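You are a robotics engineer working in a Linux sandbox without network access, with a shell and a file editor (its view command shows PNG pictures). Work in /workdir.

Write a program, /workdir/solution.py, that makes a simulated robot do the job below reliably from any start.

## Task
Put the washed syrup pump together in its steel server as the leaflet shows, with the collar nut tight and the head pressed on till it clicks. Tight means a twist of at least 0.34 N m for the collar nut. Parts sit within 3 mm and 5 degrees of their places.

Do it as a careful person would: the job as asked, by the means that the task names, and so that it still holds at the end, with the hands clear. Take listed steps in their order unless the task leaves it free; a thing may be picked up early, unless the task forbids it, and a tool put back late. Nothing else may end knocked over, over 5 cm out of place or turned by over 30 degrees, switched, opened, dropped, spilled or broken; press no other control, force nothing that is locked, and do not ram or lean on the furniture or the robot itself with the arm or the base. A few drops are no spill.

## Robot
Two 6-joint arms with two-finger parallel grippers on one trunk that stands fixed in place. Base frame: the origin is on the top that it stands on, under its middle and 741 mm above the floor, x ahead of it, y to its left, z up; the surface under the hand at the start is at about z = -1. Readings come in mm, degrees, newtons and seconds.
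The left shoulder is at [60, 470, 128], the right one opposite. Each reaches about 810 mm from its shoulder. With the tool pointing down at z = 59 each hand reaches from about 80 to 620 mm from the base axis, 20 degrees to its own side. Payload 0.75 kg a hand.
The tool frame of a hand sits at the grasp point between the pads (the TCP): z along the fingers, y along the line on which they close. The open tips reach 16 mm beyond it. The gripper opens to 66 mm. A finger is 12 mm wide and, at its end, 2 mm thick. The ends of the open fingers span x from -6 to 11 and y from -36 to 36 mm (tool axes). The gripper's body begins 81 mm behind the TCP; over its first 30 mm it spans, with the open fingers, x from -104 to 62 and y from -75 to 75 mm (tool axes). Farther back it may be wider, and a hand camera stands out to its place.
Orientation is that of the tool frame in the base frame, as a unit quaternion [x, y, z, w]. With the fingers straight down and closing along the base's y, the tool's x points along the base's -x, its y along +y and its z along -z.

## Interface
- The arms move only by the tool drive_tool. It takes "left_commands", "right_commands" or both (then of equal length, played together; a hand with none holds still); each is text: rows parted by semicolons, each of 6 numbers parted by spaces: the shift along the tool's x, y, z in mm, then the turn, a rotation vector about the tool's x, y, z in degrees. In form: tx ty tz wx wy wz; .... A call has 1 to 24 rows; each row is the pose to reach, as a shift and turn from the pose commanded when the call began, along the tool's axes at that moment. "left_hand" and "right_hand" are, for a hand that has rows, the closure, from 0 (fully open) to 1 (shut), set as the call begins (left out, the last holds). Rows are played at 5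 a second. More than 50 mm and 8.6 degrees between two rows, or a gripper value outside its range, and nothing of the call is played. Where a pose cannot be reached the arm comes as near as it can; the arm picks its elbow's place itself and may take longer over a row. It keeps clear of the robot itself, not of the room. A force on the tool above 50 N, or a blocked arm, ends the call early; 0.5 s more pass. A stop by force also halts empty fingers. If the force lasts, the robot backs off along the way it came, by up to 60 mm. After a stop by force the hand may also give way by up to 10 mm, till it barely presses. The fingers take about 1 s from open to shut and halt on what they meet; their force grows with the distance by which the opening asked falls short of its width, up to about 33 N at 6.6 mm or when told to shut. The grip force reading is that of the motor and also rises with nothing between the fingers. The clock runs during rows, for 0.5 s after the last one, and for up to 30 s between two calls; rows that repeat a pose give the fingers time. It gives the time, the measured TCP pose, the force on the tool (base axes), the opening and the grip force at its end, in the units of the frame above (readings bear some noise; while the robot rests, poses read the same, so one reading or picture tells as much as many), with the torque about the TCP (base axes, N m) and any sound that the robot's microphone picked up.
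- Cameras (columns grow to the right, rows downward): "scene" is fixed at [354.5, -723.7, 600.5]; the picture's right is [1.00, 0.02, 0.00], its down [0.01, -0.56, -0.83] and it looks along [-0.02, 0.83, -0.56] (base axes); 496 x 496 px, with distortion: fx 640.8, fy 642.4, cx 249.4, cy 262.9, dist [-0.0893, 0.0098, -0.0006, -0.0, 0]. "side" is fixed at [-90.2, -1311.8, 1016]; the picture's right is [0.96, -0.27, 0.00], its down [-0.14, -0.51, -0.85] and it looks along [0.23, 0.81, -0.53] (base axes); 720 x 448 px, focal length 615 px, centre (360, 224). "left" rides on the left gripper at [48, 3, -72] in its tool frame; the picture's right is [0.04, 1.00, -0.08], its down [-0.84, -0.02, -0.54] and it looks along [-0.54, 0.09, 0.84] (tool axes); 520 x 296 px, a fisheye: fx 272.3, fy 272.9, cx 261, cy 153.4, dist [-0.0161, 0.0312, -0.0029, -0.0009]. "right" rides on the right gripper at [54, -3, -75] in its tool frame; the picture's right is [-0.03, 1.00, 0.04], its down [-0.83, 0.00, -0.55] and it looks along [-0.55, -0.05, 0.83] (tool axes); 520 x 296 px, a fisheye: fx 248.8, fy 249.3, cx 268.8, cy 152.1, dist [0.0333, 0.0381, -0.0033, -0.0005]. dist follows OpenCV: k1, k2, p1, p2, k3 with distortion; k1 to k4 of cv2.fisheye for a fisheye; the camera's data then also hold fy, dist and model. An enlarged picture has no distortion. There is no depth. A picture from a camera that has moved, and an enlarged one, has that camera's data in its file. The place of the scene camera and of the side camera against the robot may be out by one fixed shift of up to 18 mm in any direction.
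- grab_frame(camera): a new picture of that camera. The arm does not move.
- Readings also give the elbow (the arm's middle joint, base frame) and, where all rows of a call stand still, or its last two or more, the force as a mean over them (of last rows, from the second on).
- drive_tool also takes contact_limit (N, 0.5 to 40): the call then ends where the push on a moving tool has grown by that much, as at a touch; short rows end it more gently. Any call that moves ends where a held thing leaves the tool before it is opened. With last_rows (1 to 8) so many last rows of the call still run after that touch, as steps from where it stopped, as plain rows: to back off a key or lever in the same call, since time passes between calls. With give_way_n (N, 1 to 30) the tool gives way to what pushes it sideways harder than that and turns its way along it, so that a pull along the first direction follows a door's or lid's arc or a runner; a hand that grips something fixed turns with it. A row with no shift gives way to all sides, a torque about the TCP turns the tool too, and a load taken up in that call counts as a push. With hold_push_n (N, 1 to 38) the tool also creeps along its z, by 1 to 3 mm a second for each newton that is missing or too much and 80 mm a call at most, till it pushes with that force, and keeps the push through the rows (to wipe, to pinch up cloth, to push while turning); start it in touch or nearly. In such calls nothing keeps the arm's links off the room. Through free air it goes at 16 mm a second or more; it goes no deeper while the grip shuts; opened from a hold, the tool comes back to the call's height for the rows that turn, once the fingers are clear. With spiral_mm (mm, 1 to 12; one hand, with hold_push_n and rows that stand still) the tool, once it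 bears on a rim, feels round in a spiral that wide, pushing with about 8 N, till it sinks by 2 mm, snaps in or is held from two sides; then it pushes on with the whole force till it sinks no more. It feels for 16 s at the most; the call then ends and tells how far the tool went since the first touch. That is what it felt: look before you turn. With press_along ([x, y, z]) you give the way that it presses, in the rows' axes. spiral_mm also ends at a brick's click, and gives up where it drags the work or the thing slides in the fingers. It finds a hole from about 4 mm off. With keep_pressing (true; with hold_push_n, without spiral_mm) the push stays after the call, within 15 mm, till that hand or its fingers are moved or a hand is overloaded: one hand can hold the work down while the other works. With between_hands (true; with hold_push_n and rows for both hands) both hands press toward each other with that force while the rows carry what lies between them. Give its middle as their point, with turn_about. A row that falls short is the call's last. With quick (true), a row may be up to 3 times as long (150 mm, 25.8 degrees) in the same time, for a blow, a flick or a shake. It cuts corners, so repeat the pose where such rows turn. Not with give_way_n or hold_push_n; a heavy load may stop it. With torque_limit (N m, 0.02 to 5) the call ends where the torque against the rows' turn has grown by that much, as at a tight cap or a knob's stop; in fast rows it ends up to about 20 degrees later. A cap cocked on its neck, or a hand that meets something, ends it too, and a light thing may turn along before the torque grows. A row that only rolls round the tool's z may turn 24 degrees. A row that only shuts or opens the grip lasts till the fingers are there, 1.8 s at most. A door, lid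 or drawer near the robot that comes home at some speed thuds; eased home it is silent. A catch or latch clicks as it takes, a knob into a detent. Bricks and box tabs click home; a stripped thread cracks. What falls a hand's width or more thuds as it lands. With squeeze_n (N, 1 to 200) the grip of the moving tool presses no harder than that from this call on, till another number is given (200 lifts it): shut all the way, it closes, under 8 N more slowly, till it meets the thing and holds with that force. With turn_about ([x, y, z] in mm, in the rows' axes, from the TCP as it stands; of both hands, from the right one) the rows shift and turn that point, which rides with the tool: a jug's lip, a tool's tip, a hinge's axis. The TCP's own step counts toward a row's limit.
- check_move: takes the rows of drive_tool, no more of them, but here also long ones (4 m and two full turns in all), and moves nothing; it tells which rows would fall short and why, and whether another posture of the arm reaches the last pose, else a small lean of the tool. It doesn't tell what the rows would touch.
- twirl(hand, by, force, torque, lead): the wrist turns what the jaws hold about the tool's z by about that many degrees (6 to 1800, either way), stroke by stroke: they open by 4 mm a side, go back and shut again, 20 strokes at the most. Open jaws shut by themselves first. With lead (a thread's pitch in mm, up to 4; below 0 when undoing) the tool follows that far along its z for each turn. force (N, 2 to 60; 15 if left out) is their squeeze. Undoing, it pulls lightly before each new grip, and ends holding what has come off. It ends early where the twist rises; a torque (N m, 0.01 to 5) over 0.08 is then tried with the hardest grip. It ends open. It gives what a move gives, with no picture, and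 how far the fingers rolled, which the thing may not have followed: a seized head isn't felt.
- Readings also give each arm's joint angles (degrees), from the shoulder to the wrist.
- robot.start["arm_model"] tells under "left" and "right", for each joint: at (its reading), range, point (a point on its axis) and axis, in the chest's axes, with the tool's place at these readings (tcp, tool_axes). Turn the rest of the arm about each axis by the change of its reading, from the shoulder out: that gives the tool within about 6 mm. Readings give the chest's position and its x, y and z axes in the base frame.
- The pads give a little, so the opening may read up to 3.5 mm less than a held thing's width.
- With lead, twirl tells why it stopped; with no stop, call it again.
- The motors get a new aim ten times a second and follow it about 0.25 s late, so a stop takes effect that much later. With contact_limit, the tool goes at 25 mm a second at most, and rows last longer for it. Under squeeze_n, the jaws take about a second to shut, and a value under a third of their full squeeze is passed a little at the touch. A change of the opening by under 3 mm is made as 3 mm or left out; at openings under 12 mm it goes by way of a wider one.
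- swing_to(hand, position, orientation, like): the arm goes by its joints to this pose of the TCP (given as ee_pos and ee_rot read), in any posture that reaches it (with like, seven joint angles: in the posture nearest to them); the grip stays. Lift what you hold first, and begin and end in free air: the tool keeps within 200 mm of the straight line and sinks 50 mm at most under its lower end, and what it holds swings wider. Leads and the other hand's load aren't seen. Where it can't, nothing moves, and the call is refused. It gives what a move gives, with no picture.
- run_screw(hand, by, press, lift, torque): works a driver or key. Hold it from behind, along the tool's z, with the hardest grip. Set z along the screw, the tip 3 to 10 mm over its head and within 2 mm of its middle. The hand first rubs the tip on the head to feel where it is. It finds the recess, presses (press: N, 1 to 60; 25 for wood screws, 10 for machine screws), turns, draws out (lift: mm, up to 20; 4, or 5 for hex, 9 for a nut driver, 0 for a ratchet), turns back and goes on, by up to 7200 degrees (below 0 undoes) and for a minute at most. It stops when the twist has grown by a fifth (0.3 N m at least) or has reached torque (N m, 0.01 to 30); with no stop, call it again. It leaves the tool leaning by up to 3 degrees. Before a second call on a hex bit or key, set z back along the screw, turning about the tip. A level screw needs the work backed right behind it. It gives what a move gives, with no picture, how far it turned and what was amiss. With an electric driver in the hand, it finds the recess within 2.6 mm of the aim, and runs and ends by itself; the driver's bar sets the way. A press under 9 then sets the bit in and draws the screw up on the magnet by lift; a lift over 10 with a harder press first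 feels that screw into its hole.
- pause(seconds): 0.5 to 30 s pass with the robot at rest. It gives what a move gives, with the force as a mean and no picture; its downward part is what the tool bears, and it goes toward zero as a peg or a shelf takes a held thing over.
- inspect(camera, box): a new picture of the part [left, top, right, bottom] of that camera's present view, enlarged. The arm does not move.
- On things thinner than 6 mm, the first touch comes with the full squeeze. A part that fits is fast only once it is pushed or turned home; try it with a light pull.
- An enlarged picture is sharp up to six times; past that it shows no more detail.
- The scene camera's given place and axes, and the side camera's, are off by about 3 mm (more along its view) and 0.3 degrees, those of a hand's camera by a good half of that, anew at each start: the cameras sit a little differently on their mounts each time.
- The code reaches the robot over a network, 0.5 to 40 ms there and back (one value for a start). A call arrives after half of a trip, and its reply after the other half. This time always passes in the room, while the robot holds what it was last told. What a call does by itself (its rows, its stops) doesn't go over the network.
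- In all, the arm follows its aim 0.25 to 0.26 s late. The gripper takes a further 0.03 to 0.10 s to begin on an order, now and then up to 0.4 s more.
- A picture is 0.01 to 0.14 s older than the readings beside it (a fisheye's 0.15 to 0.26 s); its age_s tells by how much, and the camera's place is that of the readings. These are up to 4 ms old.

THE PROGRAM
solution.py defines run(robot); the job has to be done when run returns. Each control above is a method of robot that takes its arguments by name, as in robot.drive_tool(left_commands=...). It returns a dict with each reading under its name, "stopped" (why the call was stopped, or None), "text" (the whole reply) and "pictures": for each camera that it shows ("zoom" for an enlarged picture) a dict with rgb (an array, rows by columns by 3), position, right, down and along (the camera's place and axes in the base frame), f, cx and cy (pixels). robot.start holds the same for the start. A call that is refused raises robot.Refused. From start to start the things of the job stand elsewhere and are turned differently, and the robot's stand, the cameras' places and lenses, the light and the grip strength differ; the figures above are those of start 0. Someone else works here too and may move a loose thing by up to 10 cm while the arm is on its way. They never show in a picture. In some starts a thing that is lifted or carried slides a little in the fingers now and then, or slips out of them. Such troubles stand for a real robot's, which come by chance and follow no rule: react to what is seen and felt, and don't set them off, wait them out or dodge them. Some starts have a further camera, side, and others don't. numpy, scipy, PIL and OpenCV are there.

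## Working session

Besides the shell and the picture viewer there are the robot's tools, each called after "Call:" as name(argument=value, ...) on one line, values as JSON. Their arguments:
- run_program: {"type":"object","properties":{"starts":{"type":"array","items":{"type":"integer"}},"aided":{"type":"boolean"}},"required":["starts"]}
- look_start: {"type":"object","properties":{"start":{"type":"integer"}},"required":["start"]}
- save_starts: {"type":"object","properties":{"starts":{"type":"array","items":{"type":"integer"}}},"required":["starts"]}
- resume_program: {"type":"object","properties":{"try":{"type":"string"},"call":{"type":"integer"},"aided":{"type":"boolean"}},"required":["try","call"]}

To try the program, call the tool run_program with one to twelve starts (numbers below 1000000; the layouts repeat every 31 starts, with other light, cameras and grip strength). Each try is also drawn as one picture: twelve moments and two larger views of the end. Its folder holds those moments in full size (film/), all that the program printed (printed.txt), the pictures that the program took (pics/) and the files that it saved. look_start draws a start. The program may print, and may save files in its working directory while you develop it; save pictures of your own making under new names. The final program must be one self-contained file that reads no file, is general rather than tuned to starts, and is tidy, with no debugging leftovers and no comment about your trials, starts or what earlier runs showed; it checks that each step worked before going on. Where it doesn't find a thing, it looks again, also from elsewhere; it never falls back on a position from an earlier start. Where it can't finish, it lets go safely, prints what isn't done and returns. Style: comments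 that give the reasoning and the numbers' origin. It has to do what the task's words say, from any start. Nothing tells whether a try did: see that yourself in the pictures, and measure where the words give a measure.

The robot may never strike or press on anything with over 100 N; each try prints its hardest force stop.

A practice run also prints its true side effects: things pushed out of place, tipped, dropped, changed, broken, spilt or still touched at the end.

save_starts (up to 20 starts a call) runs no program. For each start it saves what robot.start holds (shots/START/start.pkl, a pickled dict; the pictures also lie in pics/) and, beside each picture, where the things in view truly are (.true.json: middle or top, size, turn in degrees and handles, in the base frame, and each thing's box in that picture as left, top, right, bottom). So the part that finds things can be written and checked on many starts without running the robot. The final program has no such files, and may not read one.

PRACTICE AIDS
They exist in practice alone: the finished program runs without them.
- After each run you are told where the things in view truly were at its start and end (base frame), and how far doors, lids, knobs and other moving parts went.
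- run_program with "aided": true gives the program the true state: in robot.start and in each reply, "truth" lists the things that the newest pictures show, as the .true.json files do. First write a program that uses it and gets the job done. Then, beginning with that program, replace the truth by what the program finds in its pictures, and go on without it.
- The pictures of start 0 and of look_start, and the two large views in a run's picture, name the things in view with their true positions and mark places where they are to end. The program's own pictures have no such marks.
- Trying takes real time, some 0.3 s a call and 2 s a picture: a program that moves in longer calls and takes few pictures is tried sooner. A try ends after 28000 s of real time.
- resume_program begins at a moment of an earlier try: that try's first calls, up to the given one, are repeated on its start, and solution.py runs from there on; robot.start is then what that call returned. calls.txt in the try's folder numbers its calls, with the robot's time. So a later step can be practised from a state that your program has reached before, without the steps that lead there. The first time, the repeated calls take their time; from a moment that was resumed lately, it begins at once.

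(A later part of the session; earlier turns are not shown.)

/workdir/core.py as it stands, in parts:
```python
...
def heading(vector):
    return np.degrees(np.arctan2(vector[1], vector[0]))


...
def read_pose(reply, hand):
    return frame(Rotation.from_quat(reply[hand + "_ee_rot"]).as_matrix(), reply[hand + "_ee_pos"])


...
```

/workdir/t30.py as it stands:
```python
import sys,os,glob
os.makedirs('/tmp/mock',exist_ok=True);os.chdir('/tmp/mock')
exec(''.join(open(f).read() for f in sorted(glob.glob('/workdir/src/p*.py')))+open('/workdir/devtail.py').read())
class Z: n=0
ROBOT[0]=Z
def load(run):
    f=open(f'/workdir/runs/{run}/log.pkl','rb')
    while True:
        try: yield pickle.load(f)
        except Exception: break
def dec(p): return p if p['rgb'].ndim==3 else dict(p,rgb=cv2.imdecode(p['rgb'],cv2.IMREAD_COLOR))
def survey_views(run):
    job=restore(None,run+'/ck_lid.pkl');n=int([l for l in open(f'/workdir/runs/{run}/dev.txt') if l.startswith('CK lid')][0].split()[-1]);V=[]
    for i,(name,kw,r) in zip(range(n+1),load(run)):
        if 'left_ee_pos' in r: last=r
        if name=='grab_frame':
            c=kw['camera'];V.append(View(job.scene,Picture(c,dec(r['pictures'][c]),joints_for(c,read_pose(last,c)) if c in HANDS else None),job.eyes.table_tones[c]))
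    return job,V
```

Call:
run_program(starts=[45,62,65,66,67,78,81,63], aided=true)

```text
start 45: the program ran to its end; ended at 1010 s after 728 calls; force stops 0; side effects: none; picture: runs/037_start45/film.png
truly, at the start (base frame, mm): 
truly, at the end (base frame, mm): syrup server middle [413.0, 60.0, 44.0], turned 49.0 degrees; server lid middle [413.0, 61.0, 98.0], turned -41.0 degrees; pump cylinder middle [413.0, 60.0, 73.0], turned 93.0 degrees; pump spring middle [412.0, 59.0, 57.0], turned 109.0 degrees; pump plunger middle [413.0, 60.0, 127.0], turned 116.0 degrees; portion ring middle [413.0, 60.0, 131.0], turned 176.0 degrees; collar nut middle [413.0, 61.0, 114.0], turned -171.0 degrees; pump head middle [395.0, 75.0, 178.0], turned -130.0 degrees; letter tile middle [266.0, 567.0, 4.0], turned -107.0 degrees; letter tile middle [279.0, 498.0, 4.0], turned -1.0 degrees; letter tile middle [347.0, 528.0, 4.0], turned -55.0 degrees; letter tile middle [225.0, 439.0, 4.0], turned -47.0 degrees; letter tile middle [442.0, 576.0, 4.0], turned -90.0 degrees; letter tile middle [330.0, 405.0, 4.0], turned -101.0 degrees; letter tile middle [432.0, 481.0, 4.0], turned -8.0 degrees; letter board middle [378.0, 786.0, 5.0], turned -78.0 degrees
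DONE calls 722 cpu 89 z 88.8 off [0.2  0.21] tilt 0.8 yaw 0.9

start 62: the program ran to its end; ended at 1138 s after 814 calls; force stops 0; side effects: none; picture: runs/037_start62/film.png
truly, at the start (base frame, mm): syrup server middle [210.0, -220.0, 48.0], turned 172.0 degrees; server lid middle [376.0, 213.0, 14.0], turned 129.0 degrees; pump cylinder middle [425.0, -15.0, 49.0], turned 98.0 degrees; valve ball middle [278.0, 126.0, 6.0], turned 143.0 degrees; pump spring middle [514.0, 163.0, 21.0], turned 98.0 degrees; pump plunger middle [325.0, 95.0, 50.0], turned 1.0 degrees; portion ring middle [374.0, -103.0, 6.0], turned -32.0 degrees; valve ball middle [211.0, -37.0, 6.0], turned 92.0 degrees; collar nut middle [409.0, -187.0, 10.0], turned -19.0 degrees; pump head middle [151.0, 29.0, 14.0], turned -66.0 degrees; ball rest middle [291.0, -3.0, 3.0], turned -94.0 degrees; scrap tray middle [335.0, -402.0, 9.0], turned -107.0 degrees; leaflet middle [652.0, 49.0, 123.0], turned -87.0 degrees; letter tile middle [293.0, 342.0, 6.0], turned -58.0 degrees; letter tile middle [206.0, 345.0, 6.0], turned -100.0 degrees; leaflet middle [598.0, -491.0, 123.0], turned -119.0 degrees
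truly, at the end (base frame, mm): syrup server middle [210.0, -220.0, 48.0], turned 171.0 degrees; server lid middle [210.0, -220.0, 104.0], turned 81.0 degrees; pump cylinder middle [210.0, -220.0, 78.0], turned 106.0 degrees; valve ball middle [210.0, -220.0, 40.0], turned -5.0 degrees; pump spring middle [211.0, -219.0, 61.0], turned 69.0 degrees; pump plunger middle [210.0, -220.0, 134.0], turned -7.0 degrees; portion ring middle [210.0, -221.0, 139.0], turned -22.0 degrees; valve ball middle [210.0, -220.0, 176.0], turned 79.0 degrees; collar nut middle [210.0, -220.0, 121.0], turned 115.0 degrees; pump head middle [206.0, -244.0, 185.0], turned -9.0 degrees; letter tile middle [204.0, 482.0, 6.0], turned -95.0 degrees; letter tile middle [342.0, 465.0, 6.0], turned -128.0 degrees; letter board middle [338.0, 704.0, 8.0], turned -87.0 degrees; scrap tray middle [335.0, -402.0, 9.0], turned -107.0 degrees; letter tile middle [416.0, 483.0, 6.0], turned -82.0 degrees; letter tile middle [221.0, 407.0, 6.0], turned -1.0 degrees
#209 None TROUBLE the lid does not sit right
DONE calls 809 cpu 125 z 88.3 off [ 0.11 -0.2 ] tilt 1.8 yaw 0.1

start 65: the program ran to its end; ended at 1087 s after 799 calls; force stops 0; side effects: none; picture: runs/037_start65/film.png
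truly, at the start (base frame, mm): syrup server middle [407.0, -51.0, 44.0], turned -80.0 degrees; server lid middle [373.0, 96.0, 10.0], turned -76.0 degrees; pump cylinder middle [353.0, -237.0, 45.0], turned -154.0 degrees; valve ball middle [539.0, -107.0, 1.0], turned 84.0 degrees; pump spring middle [445.0, 238.0, 16.0], turned 17.0 degrees; pump plunger middle [235.0, -153.0, 46.0], turned 123.0 degrees; portion ring middle [422.0, -210.0, 1.0], turned -88.0 degrees; valve ball middle [290.0, -244.0, 1.0], turned 97.0 degrees; collar nut middle [175.0, -18.0, 6.0], turned 17.0 degrees; pump head middle [115.0, -205.0, 9.0], turned -51.0 degrees; ball rest middle [290.0, -85.0, -2.0], turned 110.0 degrees; letter tile middle [322.0, 276.0, 2.0], turned -111.0 degrees; scrap tray middle [302.0, -449.0, 6.0], turned -112.0 degrees; letter tile middle [210.0, 273.0, 2.0], turned -109.0 degrees; letter tile middle [424.0, 310.0, 2.0], turned 53.0 degrees; letter tile middle [373.0, 364.0, 2.0], turned -109.0 degrees
truly, at the end (base frame, mm): syrup server middle [412.0, -42.0, 44.0], turned 135.0 degrees; server lid middle [412.0, -43.0, 101.0], turned 135.0 degrees; pump cylinder middle [411.0, -43.0, 74.0], turned 73.0 degrees; valve ball middle [411.0, -43.0, 174.0], turned 54.0 degrees; pump spring middle [410.0, -42.0, 57.0], turned -155.0 degrees; pump plunger middle [411.0, -43.0, 131.0], turned -32.0 degrees; portion ring middle [412.0, -43.0, 136.0], turned -73.0 degrees; valve ball middle [411.0, -43.0, 35.0], turned 136.0 degrees; collar nut middle [412.0, -43.0, 117.0], turned -53.0 degrees; pump head middle [394.0, -61.0, 183.0], turned -45.0 degrees; scrap tray middle [302.0, -449.0, 6.0], turned -112.0 degrees; letter board middle [383.0, 673.0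, 3.0], turned -103.0 degrees; letter tile middle [295.0, 424.0, 2.0], turned -77.0 degrees; letter tile middle [410.0, 421.0, 2.0], turned -66.0 degrees; letter tile middle [209.0, 368.0, 2.0], turned -20.0 degrees; letter tile middle [373.0, 364.0, 2.0], turned -109.0 degrees
DONE calls 793 cpu 84 z 87.9 off [-0.98 -0.28] tilt 0.9 yaw 0.1

start 66: the program ran to its end; ended at 867 s after 645 calls; force stops 0; side effects: none; picture: runs/037_start66/film.png
truly, at the start (base frame, mm): syrup server middle [467.0, 324.0, 46.0], turned -102.0 degrees; server lid middle [310.0, 309.0, 13.0], turned -94.0 degrees; pump cylinder middle [370.0, 46.0, 47.0], turned -44.0 degrees; valve ball middle [437.0, 95.0, 5.0], turned 127.0 degrees; pump spring middle [391.0, 212.0, 20.0], turned 90.0 degrees; pump plunger middle [249.0, -18.0, 48.0], turned 64.0 degrees; portion ring middle [202.0, 167.0, 6.0], turned -61.0 degrees; valve ball middle [440.0, -13.0, 5.0], turned -160.0 degrees; collar nut middle [441.0, -79.0, 10.0], turned 29.0 degrees; pump head middle [294.0, 169.0, 13.0], turned 49.0 degrees; leaflet middle [535.0, -428.0, 142.0], turned -92.0 degrees; scrap tray middle [195.0, -275.0, 10.0], turned -108.0 degrees; letter tile middle [337.0, 422.0, 5.0], turned -55.0 degrees; letter tile middle [208.0, 447.0, 5.0], turned -146.0 degrees; letter tile middle [343.0, 503.0, 5.0], turned -104.0 degrees; letter tile middle [254.0, 520.0, 5.0], turned -1.0 degrees
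truly, at the end (base frame, mm): syrup server middle [466.0, 324.0, 46.0], turned -104.0 degrees; server lid middle [467.0, 323.0, 101.0], turned -104.0 degrees; pump cylinder middle [467.0, 323.0, 75.0], turned -8.0 degrees; pump spring middle [468.0, 324.0, 59.0], turned 51.0 degrees; pump plunger middle [467.0, 323.0, 129.0], turned 112.0 degrees; portion ring middle [467.0, 323.0, 134.0], turned -45.0 degrees; collar nut middle [467.0, 323.0, 117.0], turned 34.0 degrees; pump head middle [490.0, 318.0, 179.0], turned 76.0 degrees; letter tile middle [250.0, 612.0, 5.0], turned -70.0 degrees; letter tile middle [254.0, 520.0, 5.0], turned -1.0 degrees; letter tile middle [343.0, 503.0, 5.0], turned -104.0 degrees; letter tile middle [208.0, 447.0, 5.0], turned -146.0 degrees; letter tile middle [415.0, 609.0, 5.0], turned -48.0 degrees; letter tile middle [337.0, 422.0, 5.0], turned -55.0 degrees; letter tile middle [454.0, 506.0, 5.0], turned 22.0 degrees; leaflet middle [535.0, -428.0, 142.0], turned -92.0 degrees
#72 lid TROUBLE the left hand met something
DONE calls 640 cpu 100 z 87.9 off [-0.04 -0.36] tilt 0.8 yaw -0.2

start 67: the program ran to its end; ended at 921 s after 670 calls; force stops 0; side effects: none; picture: runs/037_start67/film.png
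truly, at the start (base frame, mm): syrup server middle [243.0, -392.0, 40.0], turned 89.0 degrees; server lid middle [140.0, -49.0, 7.0], turned -3.0 degrees; pump cylinder middle [368.0, -25.0, 41.0], turned 155.0 degrees; valve ball middle [497.0, -202.0, -2.0], turned 160.0 degrees; pump spring middle [291.0, 33.0, 13.0], turned -4.0 degrees; pump plunger middle [406.0, -379.0, 42.0], turned -110.0 degrees; portion ring middle [136.0, -210.0, -1.0], turned -179.0 degrees; valve ball middle [446.0, -248.0, -2.0], turned 70.0 degrees; collar nut middle [389.0, -305.0, 3.0], turned 34.0 degrees; pump head middle [386.0, -482.0, 6.0], turned -145.0 degrees; letter board middle [366.0, 471.0, 1.0], turned -156.0 degrees; letter tile middle [300.0, 271.0, -1.0], turned -88.0 degrees; letter tile middle [438.0, 303.0, -1.0], turned -43.0 degrees; leaflet middle [505.0, -746.0, 116.0], turned -107.0 degrees; letter tile middle [351.0, 201.0, -1.0], turned -140.0 degrees; ball rest middle [271.0, -194.0, -4.0], turned -149.0 degrees
truly, at the end (base frame, mm): syrup server middle [251.0, -392.0, 40.0], turned -32.0 degrees; server lid middle [251.0, -392.0, 95.0], turned 148.0 degrees; pump cylinder middle [251.0, -391.0, 69.0], turned 3.0 degrees; pump spring middle [252.0, -391.0, 53.0], turned -168.0 degrees; pump plunger middle [251.0, -392.0, 124.0], turned 137.0 degrees; portion ring middle [251.0, -392.0, 129.0], turned 128.0 degrees; collar nut middle [251.0, -392.0, 111.0], turned 131.0 degrees; pump head middle [238.0, -412.0, 175.0], turned -32.0 degrees; letter board middle [366.0, 471.0, 1.0], turned -156.0 degrees; scrap tray middle [143.0, -629.0, 3.0], turned -85.0 degrees; leaflet middle [505.0, -746.0, 116.0], turned -107.0 degrees; letter tile middle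 [300.0, 271.0, -1.0], turned -88.0 degrees; letter tile middle [438.0, 303.0, -1.0], turned -43.0 degrees
#59 None TROUBLE the lid is not where it was
DONE calls 665 cpu 100 z 87.5 off [0.14 0.51] tilt 1.3 yaw -0.4

start 78: the program ran to its end; ended at 955 s after 724 calls; force stops 0; side effects: none; picture: runs/037_start78/film.png
truly, at the start (base frame, mm): syrup server middle [393.0, 36.0, 45.0], turned 13.0 degrees; server lid middle [320.0, 348.0, 12.0], turned 25.0 degrees; pump cylinder middle [210.0, 317.0, 46.0], turned 134.0 degrees; valve ball middle [348.0, 195.0, 3.0], turned 153.0 degrees; pump spring middle [308.0, 191.0, 18.0], turned 129.0 degrees; pump plunger middle [480.0, 174.0, 47.0], turned 109.0 degrees; portion ring middle [148.0, 94.0, 4.0], turned -136.0 degrees; valve ball middle [538.0, 325.0, 3.0], turned -118.0 degrees; collar nut middle [304.0, -53.0, 8.0], turned 29.0 degrees; pump head middle [468.0, -123.0, 12.0], turned 80.0 degrees; leaflet middle [575.0, -388.0, 120.0], turned -124.0 degrees; scrap tray middle [271.0, -264.0, 7.0], turned -92.0 degrees; letter tile middle [377.0, 494.0, 4.0], turned 50.0 degrees; letter tile middle [221.0, 430.0, 4.0], turned -52.0 degrees; letter tile middle [289.0, 491.0, 4.0], turned -101.0 degrees; letter tile middle [461.0, 557.0, 4.0], turned -78.0 degrees
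truly, at the end (base frame, mm): syrup server middle [393.0, 35.0, 45.0], turned 9.0 degrees; server lid middle [393.0, 35.0, 100.0], turned 9.0 degrees; pump cylinder middle [393.0, 34.0, 74.0], turned 123.0 degrees; pump spring middle [395.0, 35.0, 58.0], turned 111.0 degrees; pump plunger middle [392.0, 35.0, 129.0], turned 88.0 degrees; portion ring middle [393.0, 34.0, 134.0], turned -111.0 degrees; valve ball middle [392.0, 35.0, 171.0], turned -143.0 degrees; collar nut middle [393.0, 35.0, 116.0], turned 123.0 degrees; pump head middle [416.0, 38.0, 180.0], turned 98.0 degrees; letter tile middle [281.0, 564.0, 4.0], turned -70.0 degrees; letter tile middle [324.0, 626.0, 4.0], turned -91.0 degrees; letter tile middle [219.0, 625.0, 4.0], turned -89.0 degrees; letter tile middle [289.0, 491.0, 4.0], turned -101.0 degrees; letter tile middle [184.0, 520.0, 4.0], turned 51.0 degrees; letter tile middle [377.0, 494.0, 4.0], turned 50.0 degrees; letter tile middle [221.0, 430.0, 4.0], turned -52.0 degrees
DONE calls 718 cpu 84 z 88.9 off [-0.22 -0.74] tilt 0.2 yaw 0.5

start 81: the program ran to its end; ended at 1080 s after 789 calls; force stops 0; side effects: none; picture: runs/037_start81/film.png
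truly, at the start (base frame, mm): syrup server middle [418.0, -45.0, 40.0], turned -74.0 degrees; server lid middle [172.0, 16.0, 7.0], turned -167.0 degrees; pump cylinder middle [550.0, -193.0, 41.0], turned -9.0 degrees; valve ball middle [411.0, -255.0, -1.0], turned 90.0 degrees; pump spring middle [548.0, 155.0, 13.0], turned -12.0 degrees; pump plunger middle [344.0, -243.0, 42.0], turned 56.0 degrees; portion ring middle [557.0, -130.0, -1.0], turned 48.0 degrees; valve ball middle [578.0, -26.0, -1.0], turned -94.0 degrees; collar nut middle [313.0, -169.0, 3.0], turned -180.0 degrees; pump head middle [389.0, -345.0, 7.0], turned -104.0 degrees; ball rest middle [295.0, -51.0, -4.0], turned -101.0 degrees; letter tile middle [382.0, 293.0, -1.0], turned -124.0 degrees; letter tile middle [197.0, 308.0, -1.0], turned -121.0 degrees; letter tile middle [473.0, 325.0, -1.0], turned -33.0 degrees; letter tile middle [314.0, 359.0, -1.0], turned -76.0 degrees; letter tile middle [252.0, 361.0, -1.0], turned 5.0 degrees
truly, at the end (base frame, mm): syrup server middle [401.0, -69.0, 40.0], turned -84.0 degrees; server lid middle [401.0, -69.0, 94.0], turned -174.0 degrees; pump cylinder middle [401.0, -69.0, 69.0], turned -2.0 degrees; valve ball middle [401.0, -69.0, 32.0], turned -72.0 degrees; pump spring middle [401.0, -68.0, 53.0], turned -49.0 degrees; pump plunger middle [401.0, -69.0, 123.0], turned 54.0 degrees; portion ring middle [401.0, -69.0, 128.0], turned 64.0 degrees; valve ball middle [401.0, -69.0, 164.0], turned -102.0 degrees; collar nut middle [401.0, -69.0, 110.0], turned 165.0 degrees; pump head middle [402.0, -93.0, 173.0], turned 2.0 degrees; letter board middle [357.0, 660.0, 1.0], turned -87.0 degrees; scrap tray middle [245.0, -458.0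, 3.0], turned -71.0 degrees; letter tile middle [314.0, 359.0, -1.0], turned -76.0 degrees; letter tile middle [416.0, 370.0, -1.0], turned 41.0 degrees; leaflet middle [625.0, -548.0, 117.0], turned -46.0 degrees; letter tile middle [382.0, 293.0, -1.0], turned -124.0 degrees
DONE calls 783 cpu 107 z 87.8 off [-0.23 -0.25] tilt 0.4 yaw -0.9

start 63: the program ran to its end; ended at 1133 s after 843 calls; force stops 0; side effects: none; picture: runs/037_start63/film.png
truly, at the start (base frame, mm): syrup server middle [380.0, 28.0, 40.0], turned -94.0 degrees; server lid middle [262.0, 212.0, 7.0], turned 71.0 degrees; pump cylinder middle [151.0, 67.0, 41.0], turned 124.0 degrees; valve ball middle [467.0, 64.0, -2.0], turned 101.0 degrees; pump spring middle [485.0, 14.0, 13.0], turned -146.0 degrees; pump plunger middle [356.0, -70.0, 42.0], turned -155.0 degrees; portion ring middle [394.0, -159.0, -1.0], turned -157.0 degrees; valve ball middle [532.0, -164.0, -2.0], turned -71.0 degrees; collar nut middle [434.0, 180.0, 3.0], turned 147.0 degrees; pump head middle [265.0, -170.0, 6.0], turned 53.0 degrees; ball rest middle [261.0, -4.0, -4.0], turned -88.0 degrees; letter tile middle [247.0, 334.0, -1.0], turned -39.0 degrees; letter tile middle [333.0, 357.0, -1.0], turned -85.0 degrees; leaflet middle [638.0, 121.0, 136.0], turned -82.0 degrees; letter tile middle [231.0, 399.0, -1.0], turned 18.0 degrees; letter tile middle [373.0, 432.0, -1.0], turned 39.0 degrees
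truly, at the end (base frame, mm): syrup server middle [368.0, 58.0, 40.0], turned -147.0 degrees; server lid middle [368.0, 57.0, 95.0], turned 33.0 degrees; pump cylinder middle [367.0, 57.0, 70.0], turned 93.0 degrees; valve ball middle [367.0, 58.0, 166.0], turned -178.0 degrees; pump spring middle [368.0, 58.0, 53.0], turned 128.0 degrees; pump plunger middle [367.0, 58.0, 125.0], turned 159.0 degrees; portion ring middle [367.0, 58.0, 129.0], turned -169.0 degrees; valve ball middle [367.0, 57.0, 32.0], turned -50.0 degrees; collar nut middle [368.0, 57.0, 111.0], turned -104.0 degrees; pump head middle [377.0, 36.0, 176.0], turned 26.0 degrees; letter tile middle [250.0, 502.0, -1.0], turned -104.0 degrees; letter tile middle [330.0, 505.0, -1.0], turned -84.0 degrees; letter tile middle [407.0, 532.0, -1.0], turned -59.0 degrees; letter tile middle [305.0, 442.0, -1.0], turned -87.0 degrees; letter tile middle [373.0, 432.0, -1.0], turned 39.0 degrees; letter tile middle [231.0, 399.0, -1.0], turned 18.0 degrees
DONE calls 837 cpu 128 z 88.6 off [0.39 0.1 ] tilt 1.5 yaw 0.1
```

```bash
cd /workdir && cat t33.py; for s in 65 67 63; do echo == $s; grep -E "regrip_nut|twist_home|stroke|stopped [a-z]|drag_server" runs/037_start$s/dev.txt | cut -c1-170; done
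```

```text
exec(open('/workdir/t30.py').read())
import re
for run in sys.argv[1:]:
    txt=open(f'/workdir/runs/{run}/dev.txt').read()
    ends=[int(x) for x in re.findall(r'#(\d+) twist_home M',txt)]
    starts=[max(int(x) for x in re.findall(r'#(\d+) press',txt) if int(x)<e) for e in ends]
    rows={};free=[]
    for i,(n,kw,r) in enumerate(load(run)):
        if n=='drive_tool' and 'refused' not in r:
            h='left' if 'left_commands' in kw else 'right'
            y={t['name']:t['yaw'] for t in r.get('truth',[])}
            rows[i]=(r[h+'_moment'][2],r[h+'_force'][2],y.get('server lid',0),y.get('collar nut',0),r[h+'_grasp_force'])
            if 'torque_limit' in kw and not r['stopped']: free.append(r[h+'_moment'][2])
    print(run,'free',free)
    for a,b in zip(starts,ends):
        print('  M',' '.join(f'{rows[i][0]*100:.0f}' for i in range(a,b)),'| F',round(np.mean([rows[i][1] for i in range(a+1,b)]),1),'grip',rows[a][4],'lid',wrap(rows[b][2]-rows[a][2]),'nut',wrap(rows[b][3]-rows[a][3]),'rel',wrap(rows[b][3]-rows[b][2]))
== 65
#53 drag_server  cpu9
#417 stroke right [0, 140.0, -40.0] 
#423 regrip_nut z 24.5 off [0.15 0.06] tilt 0.0 yaw -36.2 server 10.9 open 54.4 
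#435 regrip_nut z 23.3 off [ 0.09 -0.29] tilt 0.1 yaw -36.2 server 11.1 open 54.4 
#454 regrip_nut z 22.3 off [ 0.18 -0.32] tilt 0.1 yaw -36.2 server 11.3 open 54.4 
#472 regrip_nut z 22.0 off [-0.   -0.13] tilt 0.2 yaw -36.2 server 11.3 open 54.4 
#477 heard None stopped stopped in row 9 (right hand): the torque grew by the amount asked; the commanded pose is now the measured one
#482 regrip_nut z 20.9 off [-0.29 -0.45] tilt 0.2 yaw -36.2 server 10.6 open 53.5 
#511 twist_home M [0.11, -0.04, -0.02] 
#523 regrip_nut z 21.0 off [ 0.28 -0.26] tilt 0.3 yaw -36.2 server 11.4 open 54.4 
#542 regrip_nut z 20.0 off [-0.14 -0.42] tilt 0.3 yaw -36.2 server 12.6 open 54.4 
#561 regrip_nut z 19.3 off [-0.34  0.09] tilt 0.3 yaw -36.2 server 12.6 open 54.4 
#562 heard None stopped stopped in row 4 (right hand): the torque grew by the amount asked; the commanded pose is now the measured one
#568 regrip_nut z 19.1 off [-0.19 -0.17] tilt 0.4 yaw -36.2 server 11.9 open 54.4 
#597 twist_home M [-0.38, -0.15, 0.04] 
== 67
#52 drag_server  
#77 drag_server  
#366 stroke right [0, 113.0, -67.0] 
#373 regrip_nut z 25.8 off [-0.33 -0.29] tilt 0.5 yaw -15.6 server -2.7 open 52.2 
#385 regrip_nut z 25.0 off [ 0.   -0.06] tilt 0.3 yaw -15.6 server -2.6 open 52.2 
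#396 regrip_nut z 24.0 off [0.07 0.05] tilt 0.4 yaw -15.6 server -2.6 open 51.8 
#409 regrip_nut z 23.2 off [ 0.04 -0.  ] tilt 0.5 yaw -15.6 server -2.6 open 51.8 
#422 regrip_nut z 22.4 off [-0.14 -0.09] tilt 0.4 yaw -15.6 server -2.7 open 51.8 
#435 regrip_nut z 21.6 off [-0.08 -0.19] tilt 0.2 yaw -15.6 server -2.8 open 51.8 
#447 regrip_nut z 20.9 off [ 0.16 -0.07] tilt 0.1 yaw -15.6 server -2.8 open 51.4 
#462 regrip_nut z 20.1 off [-0.26 -0.18] tilt 0.2 yaw -15.6 server -2.8 open 52.5 
#491 twist_home M [-0.27, -0.17, -0.02] 
#497 regrip_nut z 19.9 off [ 0.34 -0.22] tilt 0.3 yaw -15.6 server -3.5 open 52.5 
#505 regrip_nut z 19.9 off [-0.12  0.25] tilt 0.3 yaw -15.6 server -2.8 open 51.4 
#523 twist_home M [0.58, 0.23, 0.1] 
== 63
#139 drag_server  cpu38
#538 stroke left [0, 36.0, -144.0] 
#544 regrip_nut z 24.1 off [0.14 0.37] tilt 0.5 yaw 18.6 server 86.2 open 52.4 
#563 regrip_nut z 23.6 off [0.31 0.39] tilt 0.5 yaw 18.6 server 86.2 open 52.4 
#576 regrip_nut z 22.7 off [0.01 0.03] tilt 0.4 yaw 18.6 server 86.2 open 52.2 
#589 regrip_nut z 21.7 off [0.05 0.21] tilt 0.3 yaw 18.6 server 86.2 open 52.2 
#600 regrip_nut z 20.8 off [0.1  0.29] tilt 0.3 yaw 18.6 server 86.1 open 52.2 
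#612 regrip_nut z 19.7 off [0.25 0.32] tilt 0.2 yaw 18.6 server 86.1 open 51.6 
#619 regrip_nut z 19.5 off [ 0.35 -0.04] tilt 0.3 yaw 18.6 server 86.4 open 52.0 
#637 twist_home M [0.03, -0.18, 0.08] 
```

```bash
cd /workdir && cat sh.py; grep -n -B14 -A14 "TROUBLE" runs/037_start66/dev.txt | cut -c1-190; python3 sh.py 037_start66 66 76
```

```text
from dv import *
import sys
L=load(sys.argv[1]);a,b=int(sys.argv[2]),int(sys.argv[3])
for i in range(a,b+1):
    n,kw,r=L[i]
    if n!='drive_tool': print(i,n,kw.get('camera'));continue
    h='left' if 'left_commands' in kw else 'right'
    rows=kw[h+'_commands'].split(';')
    print(i,h[0],len(rows),'last',np.round(np.array(rows[-1].split(),float),1),{k:v for k,v in kw.items() if 'comm' not in k},'t',r['t'],r[h+'_ee_pos'],np.round(joints_for(h,read_pose(r,h)),1),'F',r[h+'_force'],'M',r[h+'_moment'],'o',r[h+'_opening'],(r['stopped'] or '')[:16],r.get('heard') or '')
14-  #42 confirm right ring 0 score 0.75 err 33 share 0.93 n 122 sur 1.3 True
15-CK lid call 54
16-#54 server_shift None 
17-#54 drag_server  
18-#54 direct lid ['left', -18.0, 10] 
19-  #61 l lid:89/258/3.4
20-  #63 l lid:85/261/1.1
21-  #65 l lid:84/256/0.5
22-  #71 l lid:80/240/1.0 hea:95/61/0.7
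23-#71 take lid left open 40.5 lean/twist [  9.7 103.8] mid [4.21 0.26 8.99] 
24-#71 fetch lid  cpu9
25-#72 heard thud stopped stopped in row 5 (left hand): the held thing left the tool; the commanded pose is now the measured one
26-#72 enter raised Bump('the left hand met something')
27-#72 seat raised Bump('the left hand met something')
28:TROUBLE lid the left hand met something
29-  #78 confirm left server 1 score 0.60 err 342 share 0.26 n 167 sur 3.9 False
30-  #80 confirm scene server 1 score 0.68 err 4 share 0.72 n 330 sur 0.8 True
31-#80 find server True 
32-#80 server_shift None 
33-#80 drag_server  
34-  #83 confirm scene lid 1 score 0.69 err 335 share 0.24 n 279 sur 0.4 False
35-  #84 confirm scene lid 1 score 0.66 err 497 share 0.24 n 279 sur 2.1 False
36-  #85 confirm scene lid 1 score 0.65 err 4 share 0.72 n 278 sur 0.4 True
37-#85 find lid True 
38-#85 direct lid ['left', -18.0, 10] 
39-  #90 l lid:88/261/2.2
40-  #92 l lid:85/259/0.9
41-  #94 l lid:83/258/0.5
42-  #100 l lid:80/240/0.8 hea:98/60/0.7
66 l 5 last [ 0.6 -1.6 12.7  0.2 -0.2 -0.4] {} t 97.8 [313.2, 308.7, 36.6] [-36.4  -3.4 134.8   9.2  39.5 -21. ] F [0.9, -0.6, 2.1] M [0.04, 0.07, 0.05] o 60.9  
67 l 4 last [ 0.4 -0.6  4.5 -0.   0.3  0.1] {} t 99.1 [313.2, 308.6, 32.8] [-36.4  -2.7 134.9   9.3  39.  -21.3] F [1.0, -1.0, 2.5] M [0.09, 0.11, 0.03] o 60.9  
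68 l 4 last [-0.5  0.   5.  -0.2  0.1  0.5] {} t 100.4 [313.6, 307.8, 27.3] [-36.4  -1.7 135.    9.3  38.  -21. ] F [0.2, -0.7, 1.3] M [0.09, 0.07, 0.04] o 60.9  
69 l 5 last [0. 0. 0. 0. 0. 0.] {'squeeze_n': 200, 'left_hand': 1.0} t 102.3 [314.5, 308.2, 27.3] [-36.4  -1.7 135.1   9.7  37.8 -21.2] F [0.8, -0.9, 5.1] M [-0.01, 0.07, -0.04] o 40.5  
70 l 6 last [-13.3  -0.5 -40.5   0.5  -2.1  -0.6] {} t 104.0 [313.9, 307.7, 57.4] [-36.5  -5.9 132.6   8.4  44.7 -19.9] F [-0.8, -0.4, -5.7] M [-0.07, -0.09, -0.02] o 40.5  
71 inspect left
72 l 5 last [-17.5   7.  -97.7  -0.6   0.2  -0.9] {} t 106.3 [313.6, 309.1, 158.8] [-36.6 -15.5 120.6   6.9  65.7 -17.7] F [0.7, -0.7, -2.0] M [-0.06, -0.08, 0.02] o 14.7 stopped in row 5 thud
73 l 2 last [0. 0. 0. 0. 0. 0.] {} t 107.2 [313.6, 309.1, 159.0] [-36.6 -15.5 120.6   6.9  65.7 -17.7] F [0.5, 0.5, 0.5] M [-0.06, -0.05, -0.02] o 0.0  
74 l 4 last [0. 0. 0. 0. 0. 0.] {} t 108.5 [313.6, 309.1, 159.0] [-36.6 -15.5 120.6   6.9  65.7 -17.7] F [0.9, -0.7, -0.9] M [0.02, -0.05, -0.03] o 0.0  
75 l 5 last [0. 0. 0. 0. 0. 0.] {'squeeze_n': 200, 'left_hand': 1.0} t 110.0 [313.6, 309.1, 159.0] [-36.6 -15.5 120.6   6.9  65.7 -17.7] F [-0.2, -0.3, -0.4] M [0.0, -0.03, -0.01] o 0.0  
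76 l 6 last [-10.5   2.2 -55.6   0.3  -0.9  -0.5] {} t 111.7 [313.5, 308.6, 207.5] [-36.8 -17.1 112.6   6.7  75.3 -17.2] F [0.4, 0.8, -3.0] M [-0.08, -0.11, 0.03] o 0.0  
```

```bash
cd /workdir && python3 t33.py 037_start65 037_start67 037_start63 037_start45 037_start62 037_start66 037_start78 037_start81
```

```text
037_start65 free [0.1, 0.05, 0.07, 0.07, 0.04, 0.08, 0.07, 0.07, 0.06, 0.06, 0.04, 0.03, 0.08, 0.04, 0.03, 0.04, 0.07, 0.07, 0.06, 0.07, 0.07, 0.08, 0.03, 0.04, 0.06, 0.05, 0.06, 0.06, 0.04, 0.06, 0.19, 0.1, 0.16, 0.08]
  M -3 6 5 4 9 6 10 6 6 7 8 6 6 8 9 10 6 4 7 5 10 11 6 8 4 6 | F 18.3 grip 32.7 lid 0.0 nut -35.0 rel 69.0
  M 5 37 28 26 29 33 34 38 34 40 40 37 41 48 37 45 52 48 50 49 52 45 53 54 51 | F 17.3 grip 33.4 lid -28.0 nut -31.0 rel 171.0
037_start67 free [0.07, -0.01, -0.01, 0.07, 0.02, 0.02, -0.02, 0.03, 0.06, 0.04, 0.02, 0.05, 0.04, 0.0, 0.05, 0.0, 0.04, 0.03, 0.04, 0.03, 0.01, 0.03, 0.03, 0.02, 0.02, 0.02, 0.03, 0.04, -0.01, 0.02, 0.02, 0.01, 0.01, 0.03, 0.01, 0.01, 0.03, 0.09, 0.02, 0.13, 0.17, 0.21, 0.23]
  M 10 28 36 32 30 30 33 29 18 24 5 -3 2 27 31 41 40 39 33 42 41 37 34 38 29 37 | F 11.9 grip 31.4 lid -18.0 nut -19.0 rel -15.0
  M -1 23 27 32 34 34 35 39 43 40 43 51 47 46 63 | F 17.2 grip 31.9 lid -13.0 nut -14.0 rel -16.0
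037_start63 free [0.08, 0.05, 0.02, 0.06, 0.04, 0.05, 0.03, 0.06, 0.04, 0.07, 0.03, 0.05, 0.03, 0.01, 0.02, 0.01, 0.02, 0.03, 0.05, 0.06, 0.03, 0.02, 0.11, 0.04, -0.01, 0.02, 0.07, 0.07, 0.06, 0.06, 0.17, 0.17, 0.25]
  M 20 57 59 56 | F 12.4 grip 32.0 lid 0.0 nut -1.0 rel -137.0
037_start45 free [0.05, 0.07, 0.05, 0.07, 0.05, 0.06, 0.07, 0.0, 0.05, 0.02, 0.02, 0.06, 0.1, 0.05, 0.09, 0.05, 0.09, 0.05, -0.02, 0.05, 0.05, 0.05, 0.06, 0.06, 0.02, 0.07, 0.07, 0.09, 0.08, 0.03, 0.06, 0.04, 0.03, 0.09, 0.22]
  M 3 23 36 40 43 40 43 37 39 38 47 55 47 44 49 46 56 52 55 | F 16.0 grip 33.0 lid 0.0 nut 0.0 rel 0.0
037_start62 free [0.11, 0.02, 0.08, 0.06, 0.03, 0.06, -0.01, 0.08, 0.03, 0.06, 0.07, 0.03, 0.03, 0.03, -0.03, 0.05, 0.02, 0.08, 0.07, 0.0, 0.03, 0.05, 0.04, 0.02, 0.04, 0.02, 0.07, 0.04, 0.03, -0.02, 0.04]
  M 2 13 31 36 51 53 62 | F 13.7 grip 32.7 lid 0.0 nut -4.0 rel 34.0
037_start66 free [0.12, 0.08, 0.1, 0.05, 0.06, 0.06, 0.09, 0.06, 0.06, 0.02, 0.07, 0.07, 0.09, 0.05, 0.1, 0.08, 0.05, 0.05, 0.06, 0.06, 0.02, 0.05, 0.08, 0.05, 0.07, 0.08, 0.02, 0.04, 0.04, 0.05, 0.08, 0.04, 0.08, 0.07, 0.04, 0.09]
  M 1 26 49 63 63 | F 13.2 grip 33.0 lid -1.0 nut -2.0 rel 139.0
037_start78 free [0.03, 0.03, 0.03, 0.06, 0.04, 0.03, 0.06, 0.07, 0.05, 0.02, 0.03, 0.09, 0.02, 0.04, 0.05, 0.03, 0.04, 0.02, 0.02, 0.08, 0.02, 0.03, 0.04, 0.01, 0.02, 0.05, 0.03, 0.08, 0.07, 0.11]
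  M -2 15 36 18 26 51 51 52 56 | F 14.2 grip 29.7 lid -1.0 nut -4.0 rel 114.0
037_start81 free [0.02, 0.03, 0.04, 0.03, -0.01, 0.03, 0.07, 0.02, 0.0, 0.01, 0.02, 0.03, 0.02, 0.04, 0.08, 0.07, 0.08, 0.03, 0.01, 0.04, 0.06, 0.03, 0.06, 0.05, 0.02, 0.06, 0.04, 0.08, 0.04, 0.02, 0.05, 0.06, 0.04, 0.02, 0.07, 0.08, 0.0, 0.49]
  M 10 30 39 45 28 46 74 69 | F 10.3 grip 33.3 lid 0.0 nut -1.0 rel -21.0
```

```bash
cd /workdir && cat t30.py; cat > t39.py <<'E'
exec(open('/workdir/t30.py').read())
run,a,b=sys.argv[1],int(sys.argv[2]),int(sys.argv[3])
for i,(n,kw,r) in enumerate(load(run)):
    if a<=i<=b and 'refused' not in r:
        y={t['name']:t for t in r.get('truth',[])}
        def g(k): return f"{y[k]['yaw']:.0f}@{np.round(y[k]['centre'],0).astype(int).tolist()}t{y[k]['tilt']:.0f}" if k in y else '-'
        if n=='drive_tool':
            h='left' if 'left_commands' in kw else 'right'
            p=read_pose(r,h)
            print(i,len(kw[h+'_commands'].split(';')),f"yaw {heading(p[:,1])-90:.0f} z {p[2,3]:.1f}",'F',np.round(r[h+'_force']).astype(int).tolist(),'M',r[h+'_moment'],'o',r[h+'_opening'],'g',r[h+'_grasp_force'],'S',g('syrup server'),'L',g('server lid').split('@')[0],'N',g('collar nut'),(r['stopped'] or '')[:16],r.get('heard') or '')
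        else: print(i,n)
E
python3 t39.py 037_start65 470 535
```

```text
import sys,os,glob
os.makedirs('/tmp/mock',exist_ok=True);os.chdir('/tmp/mock')
exec(''.join(open(f).read() for f in sorted(glob.glob('/workdir/src/p*.py')))+open('/workdir/devtail.py').read())
class Z: n=0
ROBOT[0]=Z
def load(run):
    f=open(f'/workdir/runs/{run}/log.pkl','rb')
    while True:
        try: yield pickle.load(f)
        except Exception: break
def dec(p): return p if p['rgb'].ndim==3 else dict(p,rgb=cv2.imdecode(p['rgb'],cv2.IMREAD_COLOR))
def survey_views(run):
    job=restore(None,run+'/ck_lid.pkl');n=int([l for l in open(f'/workdir/runs/{run}/dev.txt') if l.startswith('CK lid')][0].split()[-1]);V=[]
    for i,(name,kw,r) in zip(range(n+1),load(run)):
        if 'left_ee_pos' in r: last=r
        if name=='grab_frame':
            c=kw['camera'];V.append(View(job.scene,Picture(c,dec(r['pictures'][c]),joints_for(c,read_pose(last,c)) if c in HANDS else None),job.eyes.table_tones[c]))
    return job,V
470 4 yaw -223 z 130.2 F [-6, -7, -2] M [0.08, -0.11, 0.01] o 65.9 g 0.1 S -83@[408, -49, 44]t0 L -83 N 172@[409, -49, 120]t0  
471 4 yaw -223 z 130.2 F [-4, -6, -2] M [0.08, -0.11, 0.01] o 65.9 g 0.0 S -83@[408, -49, 44]t0 L -83 N 172@[409, -49, 120]t0  
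472 5 yaw -223 z 131.7 F [-4, -5, 0] M [0.19, -0.19, 0.0] o 54.4 g 33.3 S -83@[409, -49, 44]t0 L -83 N 172@[409, -49, 120]t0  
473 10 yaw -254 z 131.5 F [-4, -4, 0] M [-0.15, 0.11, 0.06] o 54.4 g 32.8 S -83@[409, -49, 44]t0 L -83 N 141@[410, -48, 120]t0  
474 10 yaw 74 z 131.5 F [5, 5, 0] M [0.09, 0.21, 0.07] o 54.4 g 33.1 S -83@[409, -49, 44]t0 L -84 N 110@[409, -49, 120]t0  
475 10 yaw 43 z 131.4 F [4, 6, 0] M [0.05, 0.13, 0.07] o 54.4 g 33.5 S -83@[409, -49, 44]t0 L -84 N 79@[409, -49, 120]t0  
476 10 yaw 11 z 131.4 F [6, 6, -1] M [-0.08, 0.08, 0.08] o 54.4 g 32.6 S -83@[409, -49, 44]t0 L -83 N 47@[409, -49, 120]t0  
477 10 yaw -16 z 131.2 F [0, -1, 0] M [0.2, -0.1, -0.09] o 54.4 g 32.8 S -84@[408, -50, 44]t0 L -84 N 20@[408, -50, 120]t0 stopped in row 9 
478 5 yaw -15 z 131.2 F [-2, -2, 0] M [0.07, -0.11, 0.01] o 65.9 g 0.1 S -84@[408, -50, 44]t0 L -84 N 20@[408, -50, 119]t0  
479 14 yaw 68 z 126.8 F [-2, -2, 0] M [-0.01, -0.02, -0.05] o 65.9 g 0.1 S -84@[408, -50, 44]t0 L -84 N 20@[408, -50, 119]t0  
480 inspect
481 4 yaw 68 z 129.0 F [-4, -6, -2] M [0.12, -0.04, 0.0] o 65.9 g 0.0 S -84@[408, -50, 44]t0 L -84 N 20@[408, -50, 119]t0  
482 5 yaw 68 z 130.5 F [0, 0, 0] M [-0.08, -0.05, -0.04] o 53.5 g 32.9 S -84@[408, -50, 44]t0 L -84 N 20@[408, -50, 119]t0  
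483 2 yaw 68 z 130.5 F [0, 0, 3] M [-0.23, 0.28, 0.0] o 53.5 g 32.8 S -84@[408, -50, 44]t0 L -84 N 20@[408, -50, 119]t0  
484 2 yaw 68 z 130.4 F [4, 5, 15] M [-0.25, 0.59, -0.04] o 53.5 g 32.8 S -84@[408, -50, 44]t0 L -84 N 20@[408, -49, 119]t0  
485 2 yaw 68 z 130.4 F [0, -1, 11] M [0.06, 0.63, -0.03] o 53.5 g 32.7 S -84@[408, -50, 44]t0 L -84 N 20@[408, -49, 119]t0  
486 3 yaw 67 z 130.4 F [0, 1, 11] M [0.05, 0.48, 0.06] o 53.5 g 32.9 S -84@[408, -50, 44]t0 L -84 N 19@[408, -49, 119]t0  
487 3 yaw 65 z 130.4 F [2, 3, 11] M [0.03, 0.5, 0.05] o 53.5 g 32.8 S -84@[408, -50, 44]t0 L -84 N 18@[408, -49, 119]t0  
488 3 yaw 64 z 130.4 F [-5, -5, 6] M [0.09, 0.29, 0.04] o 53.5 g 33.3 S -84@[408, -50, 44]t0 L -84 N 17@[408, -49, 119]t0  
489 3 yaw 62 z 130.4 F [0, 0, 8] M [-0.01, 0.57, 0.09] o 53.5 g 32.6 S -84@[408, -50, 44]t0 L -84 N 15@[408, -49, 119]t0  
490 3 yaw 60 z 130.2 F [1, 0, 13] M [-0.01, 0.79, 0.06] o 53.5 g 32.3 S -84@[408, -50, 44]t0 L -84 N 13@[408, -49, 119]t0  
491 3 yaw 59 z 130.1 F [2, 2, 17] M [-0.04, 0.74, 0.1] o 53.5 g 32.6 S -84@[408, -50, 44]t0 L -84 N 12@[409, -49, 119]t0  
492 3 yaw 57 z 130.3 F [2, 0, 17] M [-0.19, 0.33, 0.06] o 53.5 g 32.7 S -84@[408, -50, 44]t0 L -84 N 10@[409, -49, 119]t0  
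493 3 yaw 56 z 130.3 F [0, 0, 19] M [-0.23, 0.44, 0.06] o 53.5 g 32.6 S -84@[408, -50, 44]t0 L -84 N 9@[409, -49, 119]t0  
494 3 yaw 54 z 130.2 F [-2, -2, 13] M [-0.02, 0.26, 0.07] o 53.3 g 32.2 S -84@[408, -50, 44]t0 L -84 N 8@[409, -49, 119]t0  
495 3 yaw 53 z 130.2 F [-4, -4, 11] M [-0.15, 0.14, 0.08] o 53.3 g 32.5 S -84@[408, -50, 44]t0 L -84 N 6@[409, -49, 119]t0  
496 3 yaw 51 z 130.2 F [-1, -1, 14] M [-0.23, 0.18, 0.06] o 53.3 g 32.8 S -84@[409, -50, 44]t0 L -84 N 5@[409, -49, 119]t0  
497 3 yaw 50 z 130.2 F [1, 0, 21] M [-0.15, 0.51, 0.06] o 53.3 g 32.1 S -84@[409, -50, 44]t0 L -84 N 4@[409, -49, 119]t0  
498 3 yaw 49 z 129.8 F [0, 0, 21] M [-0.19, 0.29, 0.08] o 53.3 g 32.5 S -84@[409, -50, 44]t0 L -84 N 2@[409, -49, 119]t0  
499 3 yaw 47 z 129.7 F [0, -2, 22] M [-0.25, 0.26, 0.09] o 53.3 g 32.3 S -84@[409, -50, 44]t0 L -84 N 1@[409, -49, 119]t0  
500 3 yaw 46 z 129.9 F [0, 0, 21] M [-0.26, 0.31, 0.1] o 53.3 g 32.2 S -84@[409, -49, 44]t0 L -84 N -1@[410, -48, 119]t0  
501 3 yaw 44 z 129.9 F [-8, -9, 16] M [0.01, -0.1, 0.06] o 53.3 g 31.8 S -84@[409, -49, 44]t0 L -84 N -2@[410, -48, 119]t0  
502 3 yaw 42 z 129.9 F [-3, -3, 20] M [-0.27, 0.15, 0.04] o 53.3 g 32.5 S -84@[409, -49, 44]t0 L -84 N -4@[410, -48, 119]t0  
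503 3 yaw 41 z 129.9 F [-1, 1, 26] M [-0.32, 0.17, 0.07] o 53.3 g 32.3 S -84@[409, -49, 44]t0 L -84 N -5@[410, -48, 119]t0  
504 3 yaw 39 z 129.9 F [0, 1, 25] M [-0.33, 0.2, 0.05] o 53.3 g 31.8 S -84@[409, -49, 44]t0 L -84 N -7@[410, -48, 119]t0  
505 3 yaw 38 z 129.8 F [-7, -7, 20] M [0.0, 0.02, 0.1] o 53.3 g 32.6 S -84@[409, -49, 44]t0 L -84 N -8@[410, -48, 119]t0  
506 3 yaw 36 z 129.8 F [-4, -4, 21] M [-0.12, 0.11, 0.11] o 53.3 g 32.1 S -84@[409, -49, 44]t0 L -84 N -10@[410, -48, 119]t0  
507 3 yaw 35 z 129.8 F [-2, -2, 22] M [-0.21, 0.17, 0.06] o 53.3 g 31.9 S -84@[409, -49, 44]t0 L -84 N -11@[410, -48, 119]t0  
508 3 yaw 34 z 129.8 F [-1, 0, 27] M [-0.27, 0.27, 0.08] o 53.3 g 31.7 S -84@[409, -49, 44]t0 L -84 N -12@[410, -48, 119]t0  
509 3 yaw 32 z 129.8 F [-1, 0, 28] M [-0.3, 0.24, 0.04] o 53.3 g 32.2 S -84@[409, -49, 44]t0 L -84 N -14@[410, -48, 119]t0  
510 3 yaw 31 z 129.8 F [-2, -2, 26] M [-0.5, 0.02, 0.06] o 53.3 g 31.6 S -84@[409, -48, 44]t0 L -84 N -15@[410, -48, 119]t0  
511 2 yaw 31 z 130.2 F [-6, -6, -5] M [0.11, -0.04, -0.02] o 53.3 g 31.9 S -84@[409, -48, 44]t0 L -84 N -15@[410, -48, 119]t0  
512 5 yaw 31 z 133.6 F [-4, -5, -2] M [0.08, -0.12, 0.01] o 65.9 g 0.1 S -84@[409, -48, 44]t0 L -84 N -15@[410, -48, 119]t0  
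513 17 yaw -222 z 133.5 F [-6, -7, -2] M [0.09, -0.09, -0.01] o 65.9 g 0.0 S -84@[409, -48, 44]t0 L -84 N -15@[410, -48, 119]t0  
514 inspect
515 4 yaw -222 z 130.0 F [-1, -2, 2] M [-0.09, 0.12, 0.0] o 65.9 g 0.0 S -84@[409, -48, 44]t0 L -84 N -15@[410, -48, 119]t0  
516 4 yaw -222 z 126.8 F [0, -1, 0] M [0.08, -0.08, 0.02] o 65.9 g 0.0 S -84@[409, -48, 44]t0 L -84 N -15@[410, -48, 119]t0  
517 4 yaw -223 z 127.8 F [3, 3, 2] M [-0.11, 0.07, 0.01] o 65.9 g 0.0 S -84@[409, -48, 44]t0 L -84 N -15@[410, -48, 119]t0  
518 4 yaw -223 z 127.9 F [-3, -3, -1] M [0.1, -0.1, -0.03] o 65.9 g 0.0 S -84@[409, -48, 44]t0 L -84 N -15@[410, -48, 119]t0  
519 4 yaw -223 z 129.7 F [-4, -7, -2] M [0.09, -0.09, 0.01] o 65.9 g 0.1 S -84@[409, -48, 44]t0 L -84 N -15@[410, -48, 119]t0  
520 4 yaw -222 z 131.3 F [-6, -6, -2] M [0.07, -0.13, -0.03] o 65.9 g 0.0 S -84@[409, -48, 44]t0 L -84 N -15@[410, -48, 119]t0  
521 4 yaw -222 z 126.7 F [-2, -3, 0] M [-0.07, 0.09, 0.0] o 65.9 g 0.0 S -84@[409, -48, 44]t0 L -84 N -15@[410, -48, 119]t0  
522 4 yaw -223 z 130.6 F [-6, -8, -3] M [0.09, -0.09, 0.02] o 65.9 g 0.0 S -84@[409, -48, 44]t0 L -84 N -15@[410, -48, 119]t0  
523 5 yaw -223 z 130.7 F [-7, -8, 0] M [0.23, -0.21, 0.0] o 54.4 g 33.1 S -84@[409, -48, 44]t0 L -84 N -15@[410, -48, 119]t0  
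524 10 yaw -254 z 130.3 F [2, 5, 11] M [-0.16, -0.47, 0.03] o 54.4 g 33.3 S -84@[410, -48, 44]t0 L -84 N -47@[410, -48, 119]t0  
525 10 yaw 75 z 130.2 F [0, 1, -4] M [0.07, -0.07, 0.04] o 54.4 g 33.2 S -84@[410, -48, 44]t0 L -85 N -78@[410, -48, 119]t0  
526 10 yaw 43 z 130.1 F [2, 2, 0] M [0.14, -0.13, 0.06] o 54.4 g 32.9 S -84@[410, -48, 44]t0 L -85 N -109@[410, -48, 118]t0  
527 10 yaw 12 z 129.8 F [7, 9, 3] M [-0.27, 0.08, 0.05] o 54.4 g 33.0 S -84@[410, -48, 44]t0 L -84 N -140@[409, -49, 118]t0  
528 10 yaw -19 z 129.9 F [6, 6, -1] M [-0.13, 0.02, 0.06] o 54.4 g 32.8 S -85@[409, -49, 44]t0 L -85 N -172@[409, -50, 118]t0  
529 8 yaw -43 z 129.5 F [3, 4, 1] M [0.07, 0.13, 0.06] o 54.4 g 33.1 S -85@[409, -49, 44]t0 L -85 N 165@[409, -49, 118]t0  
530 5 yaw -43 z 129.5 F [3, 4, 1] M [-0.05, 0.05, 0.01] o 65.9 g 0.2 S -85@[409, -49, 44]t0 L -85 N 165@[409, -49, 118]t0  
531 24 yaw -222 z 126.3 F [7, 8, 2] M [-0.08, 0.11, -0.04] o 65.9 g 0.0 S -85@[409, -49, 44]t0 L -85 N 165@[409, -49, 118]t0  
532 3 yaw -222 z 126.3 F [8, 9, 2] M [-0.11, 0.12, -0.02] o 65.9 g 0.0 S -85@[409, -49, 44]t0 L -85 N 165@[409, -49, 118]t0  
533 inspect
534 4 yaw -222 z 125.8 F [7, 8, 1] M [-0.13, 0.07, -0.01] o 65.9 g 0.0 S -85@[409, -49, 44]t0 L -85 N 165@[409, -49, 118]t0  
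535 4 yaw -222 z 129.0 F [7, 7, 1] M [-0.11, 0.11, -0.03] o 65.9 g 0.0 S -85@[409, -49, 44]t0 L -85 N 165@[409, -49, 118]t0  
```

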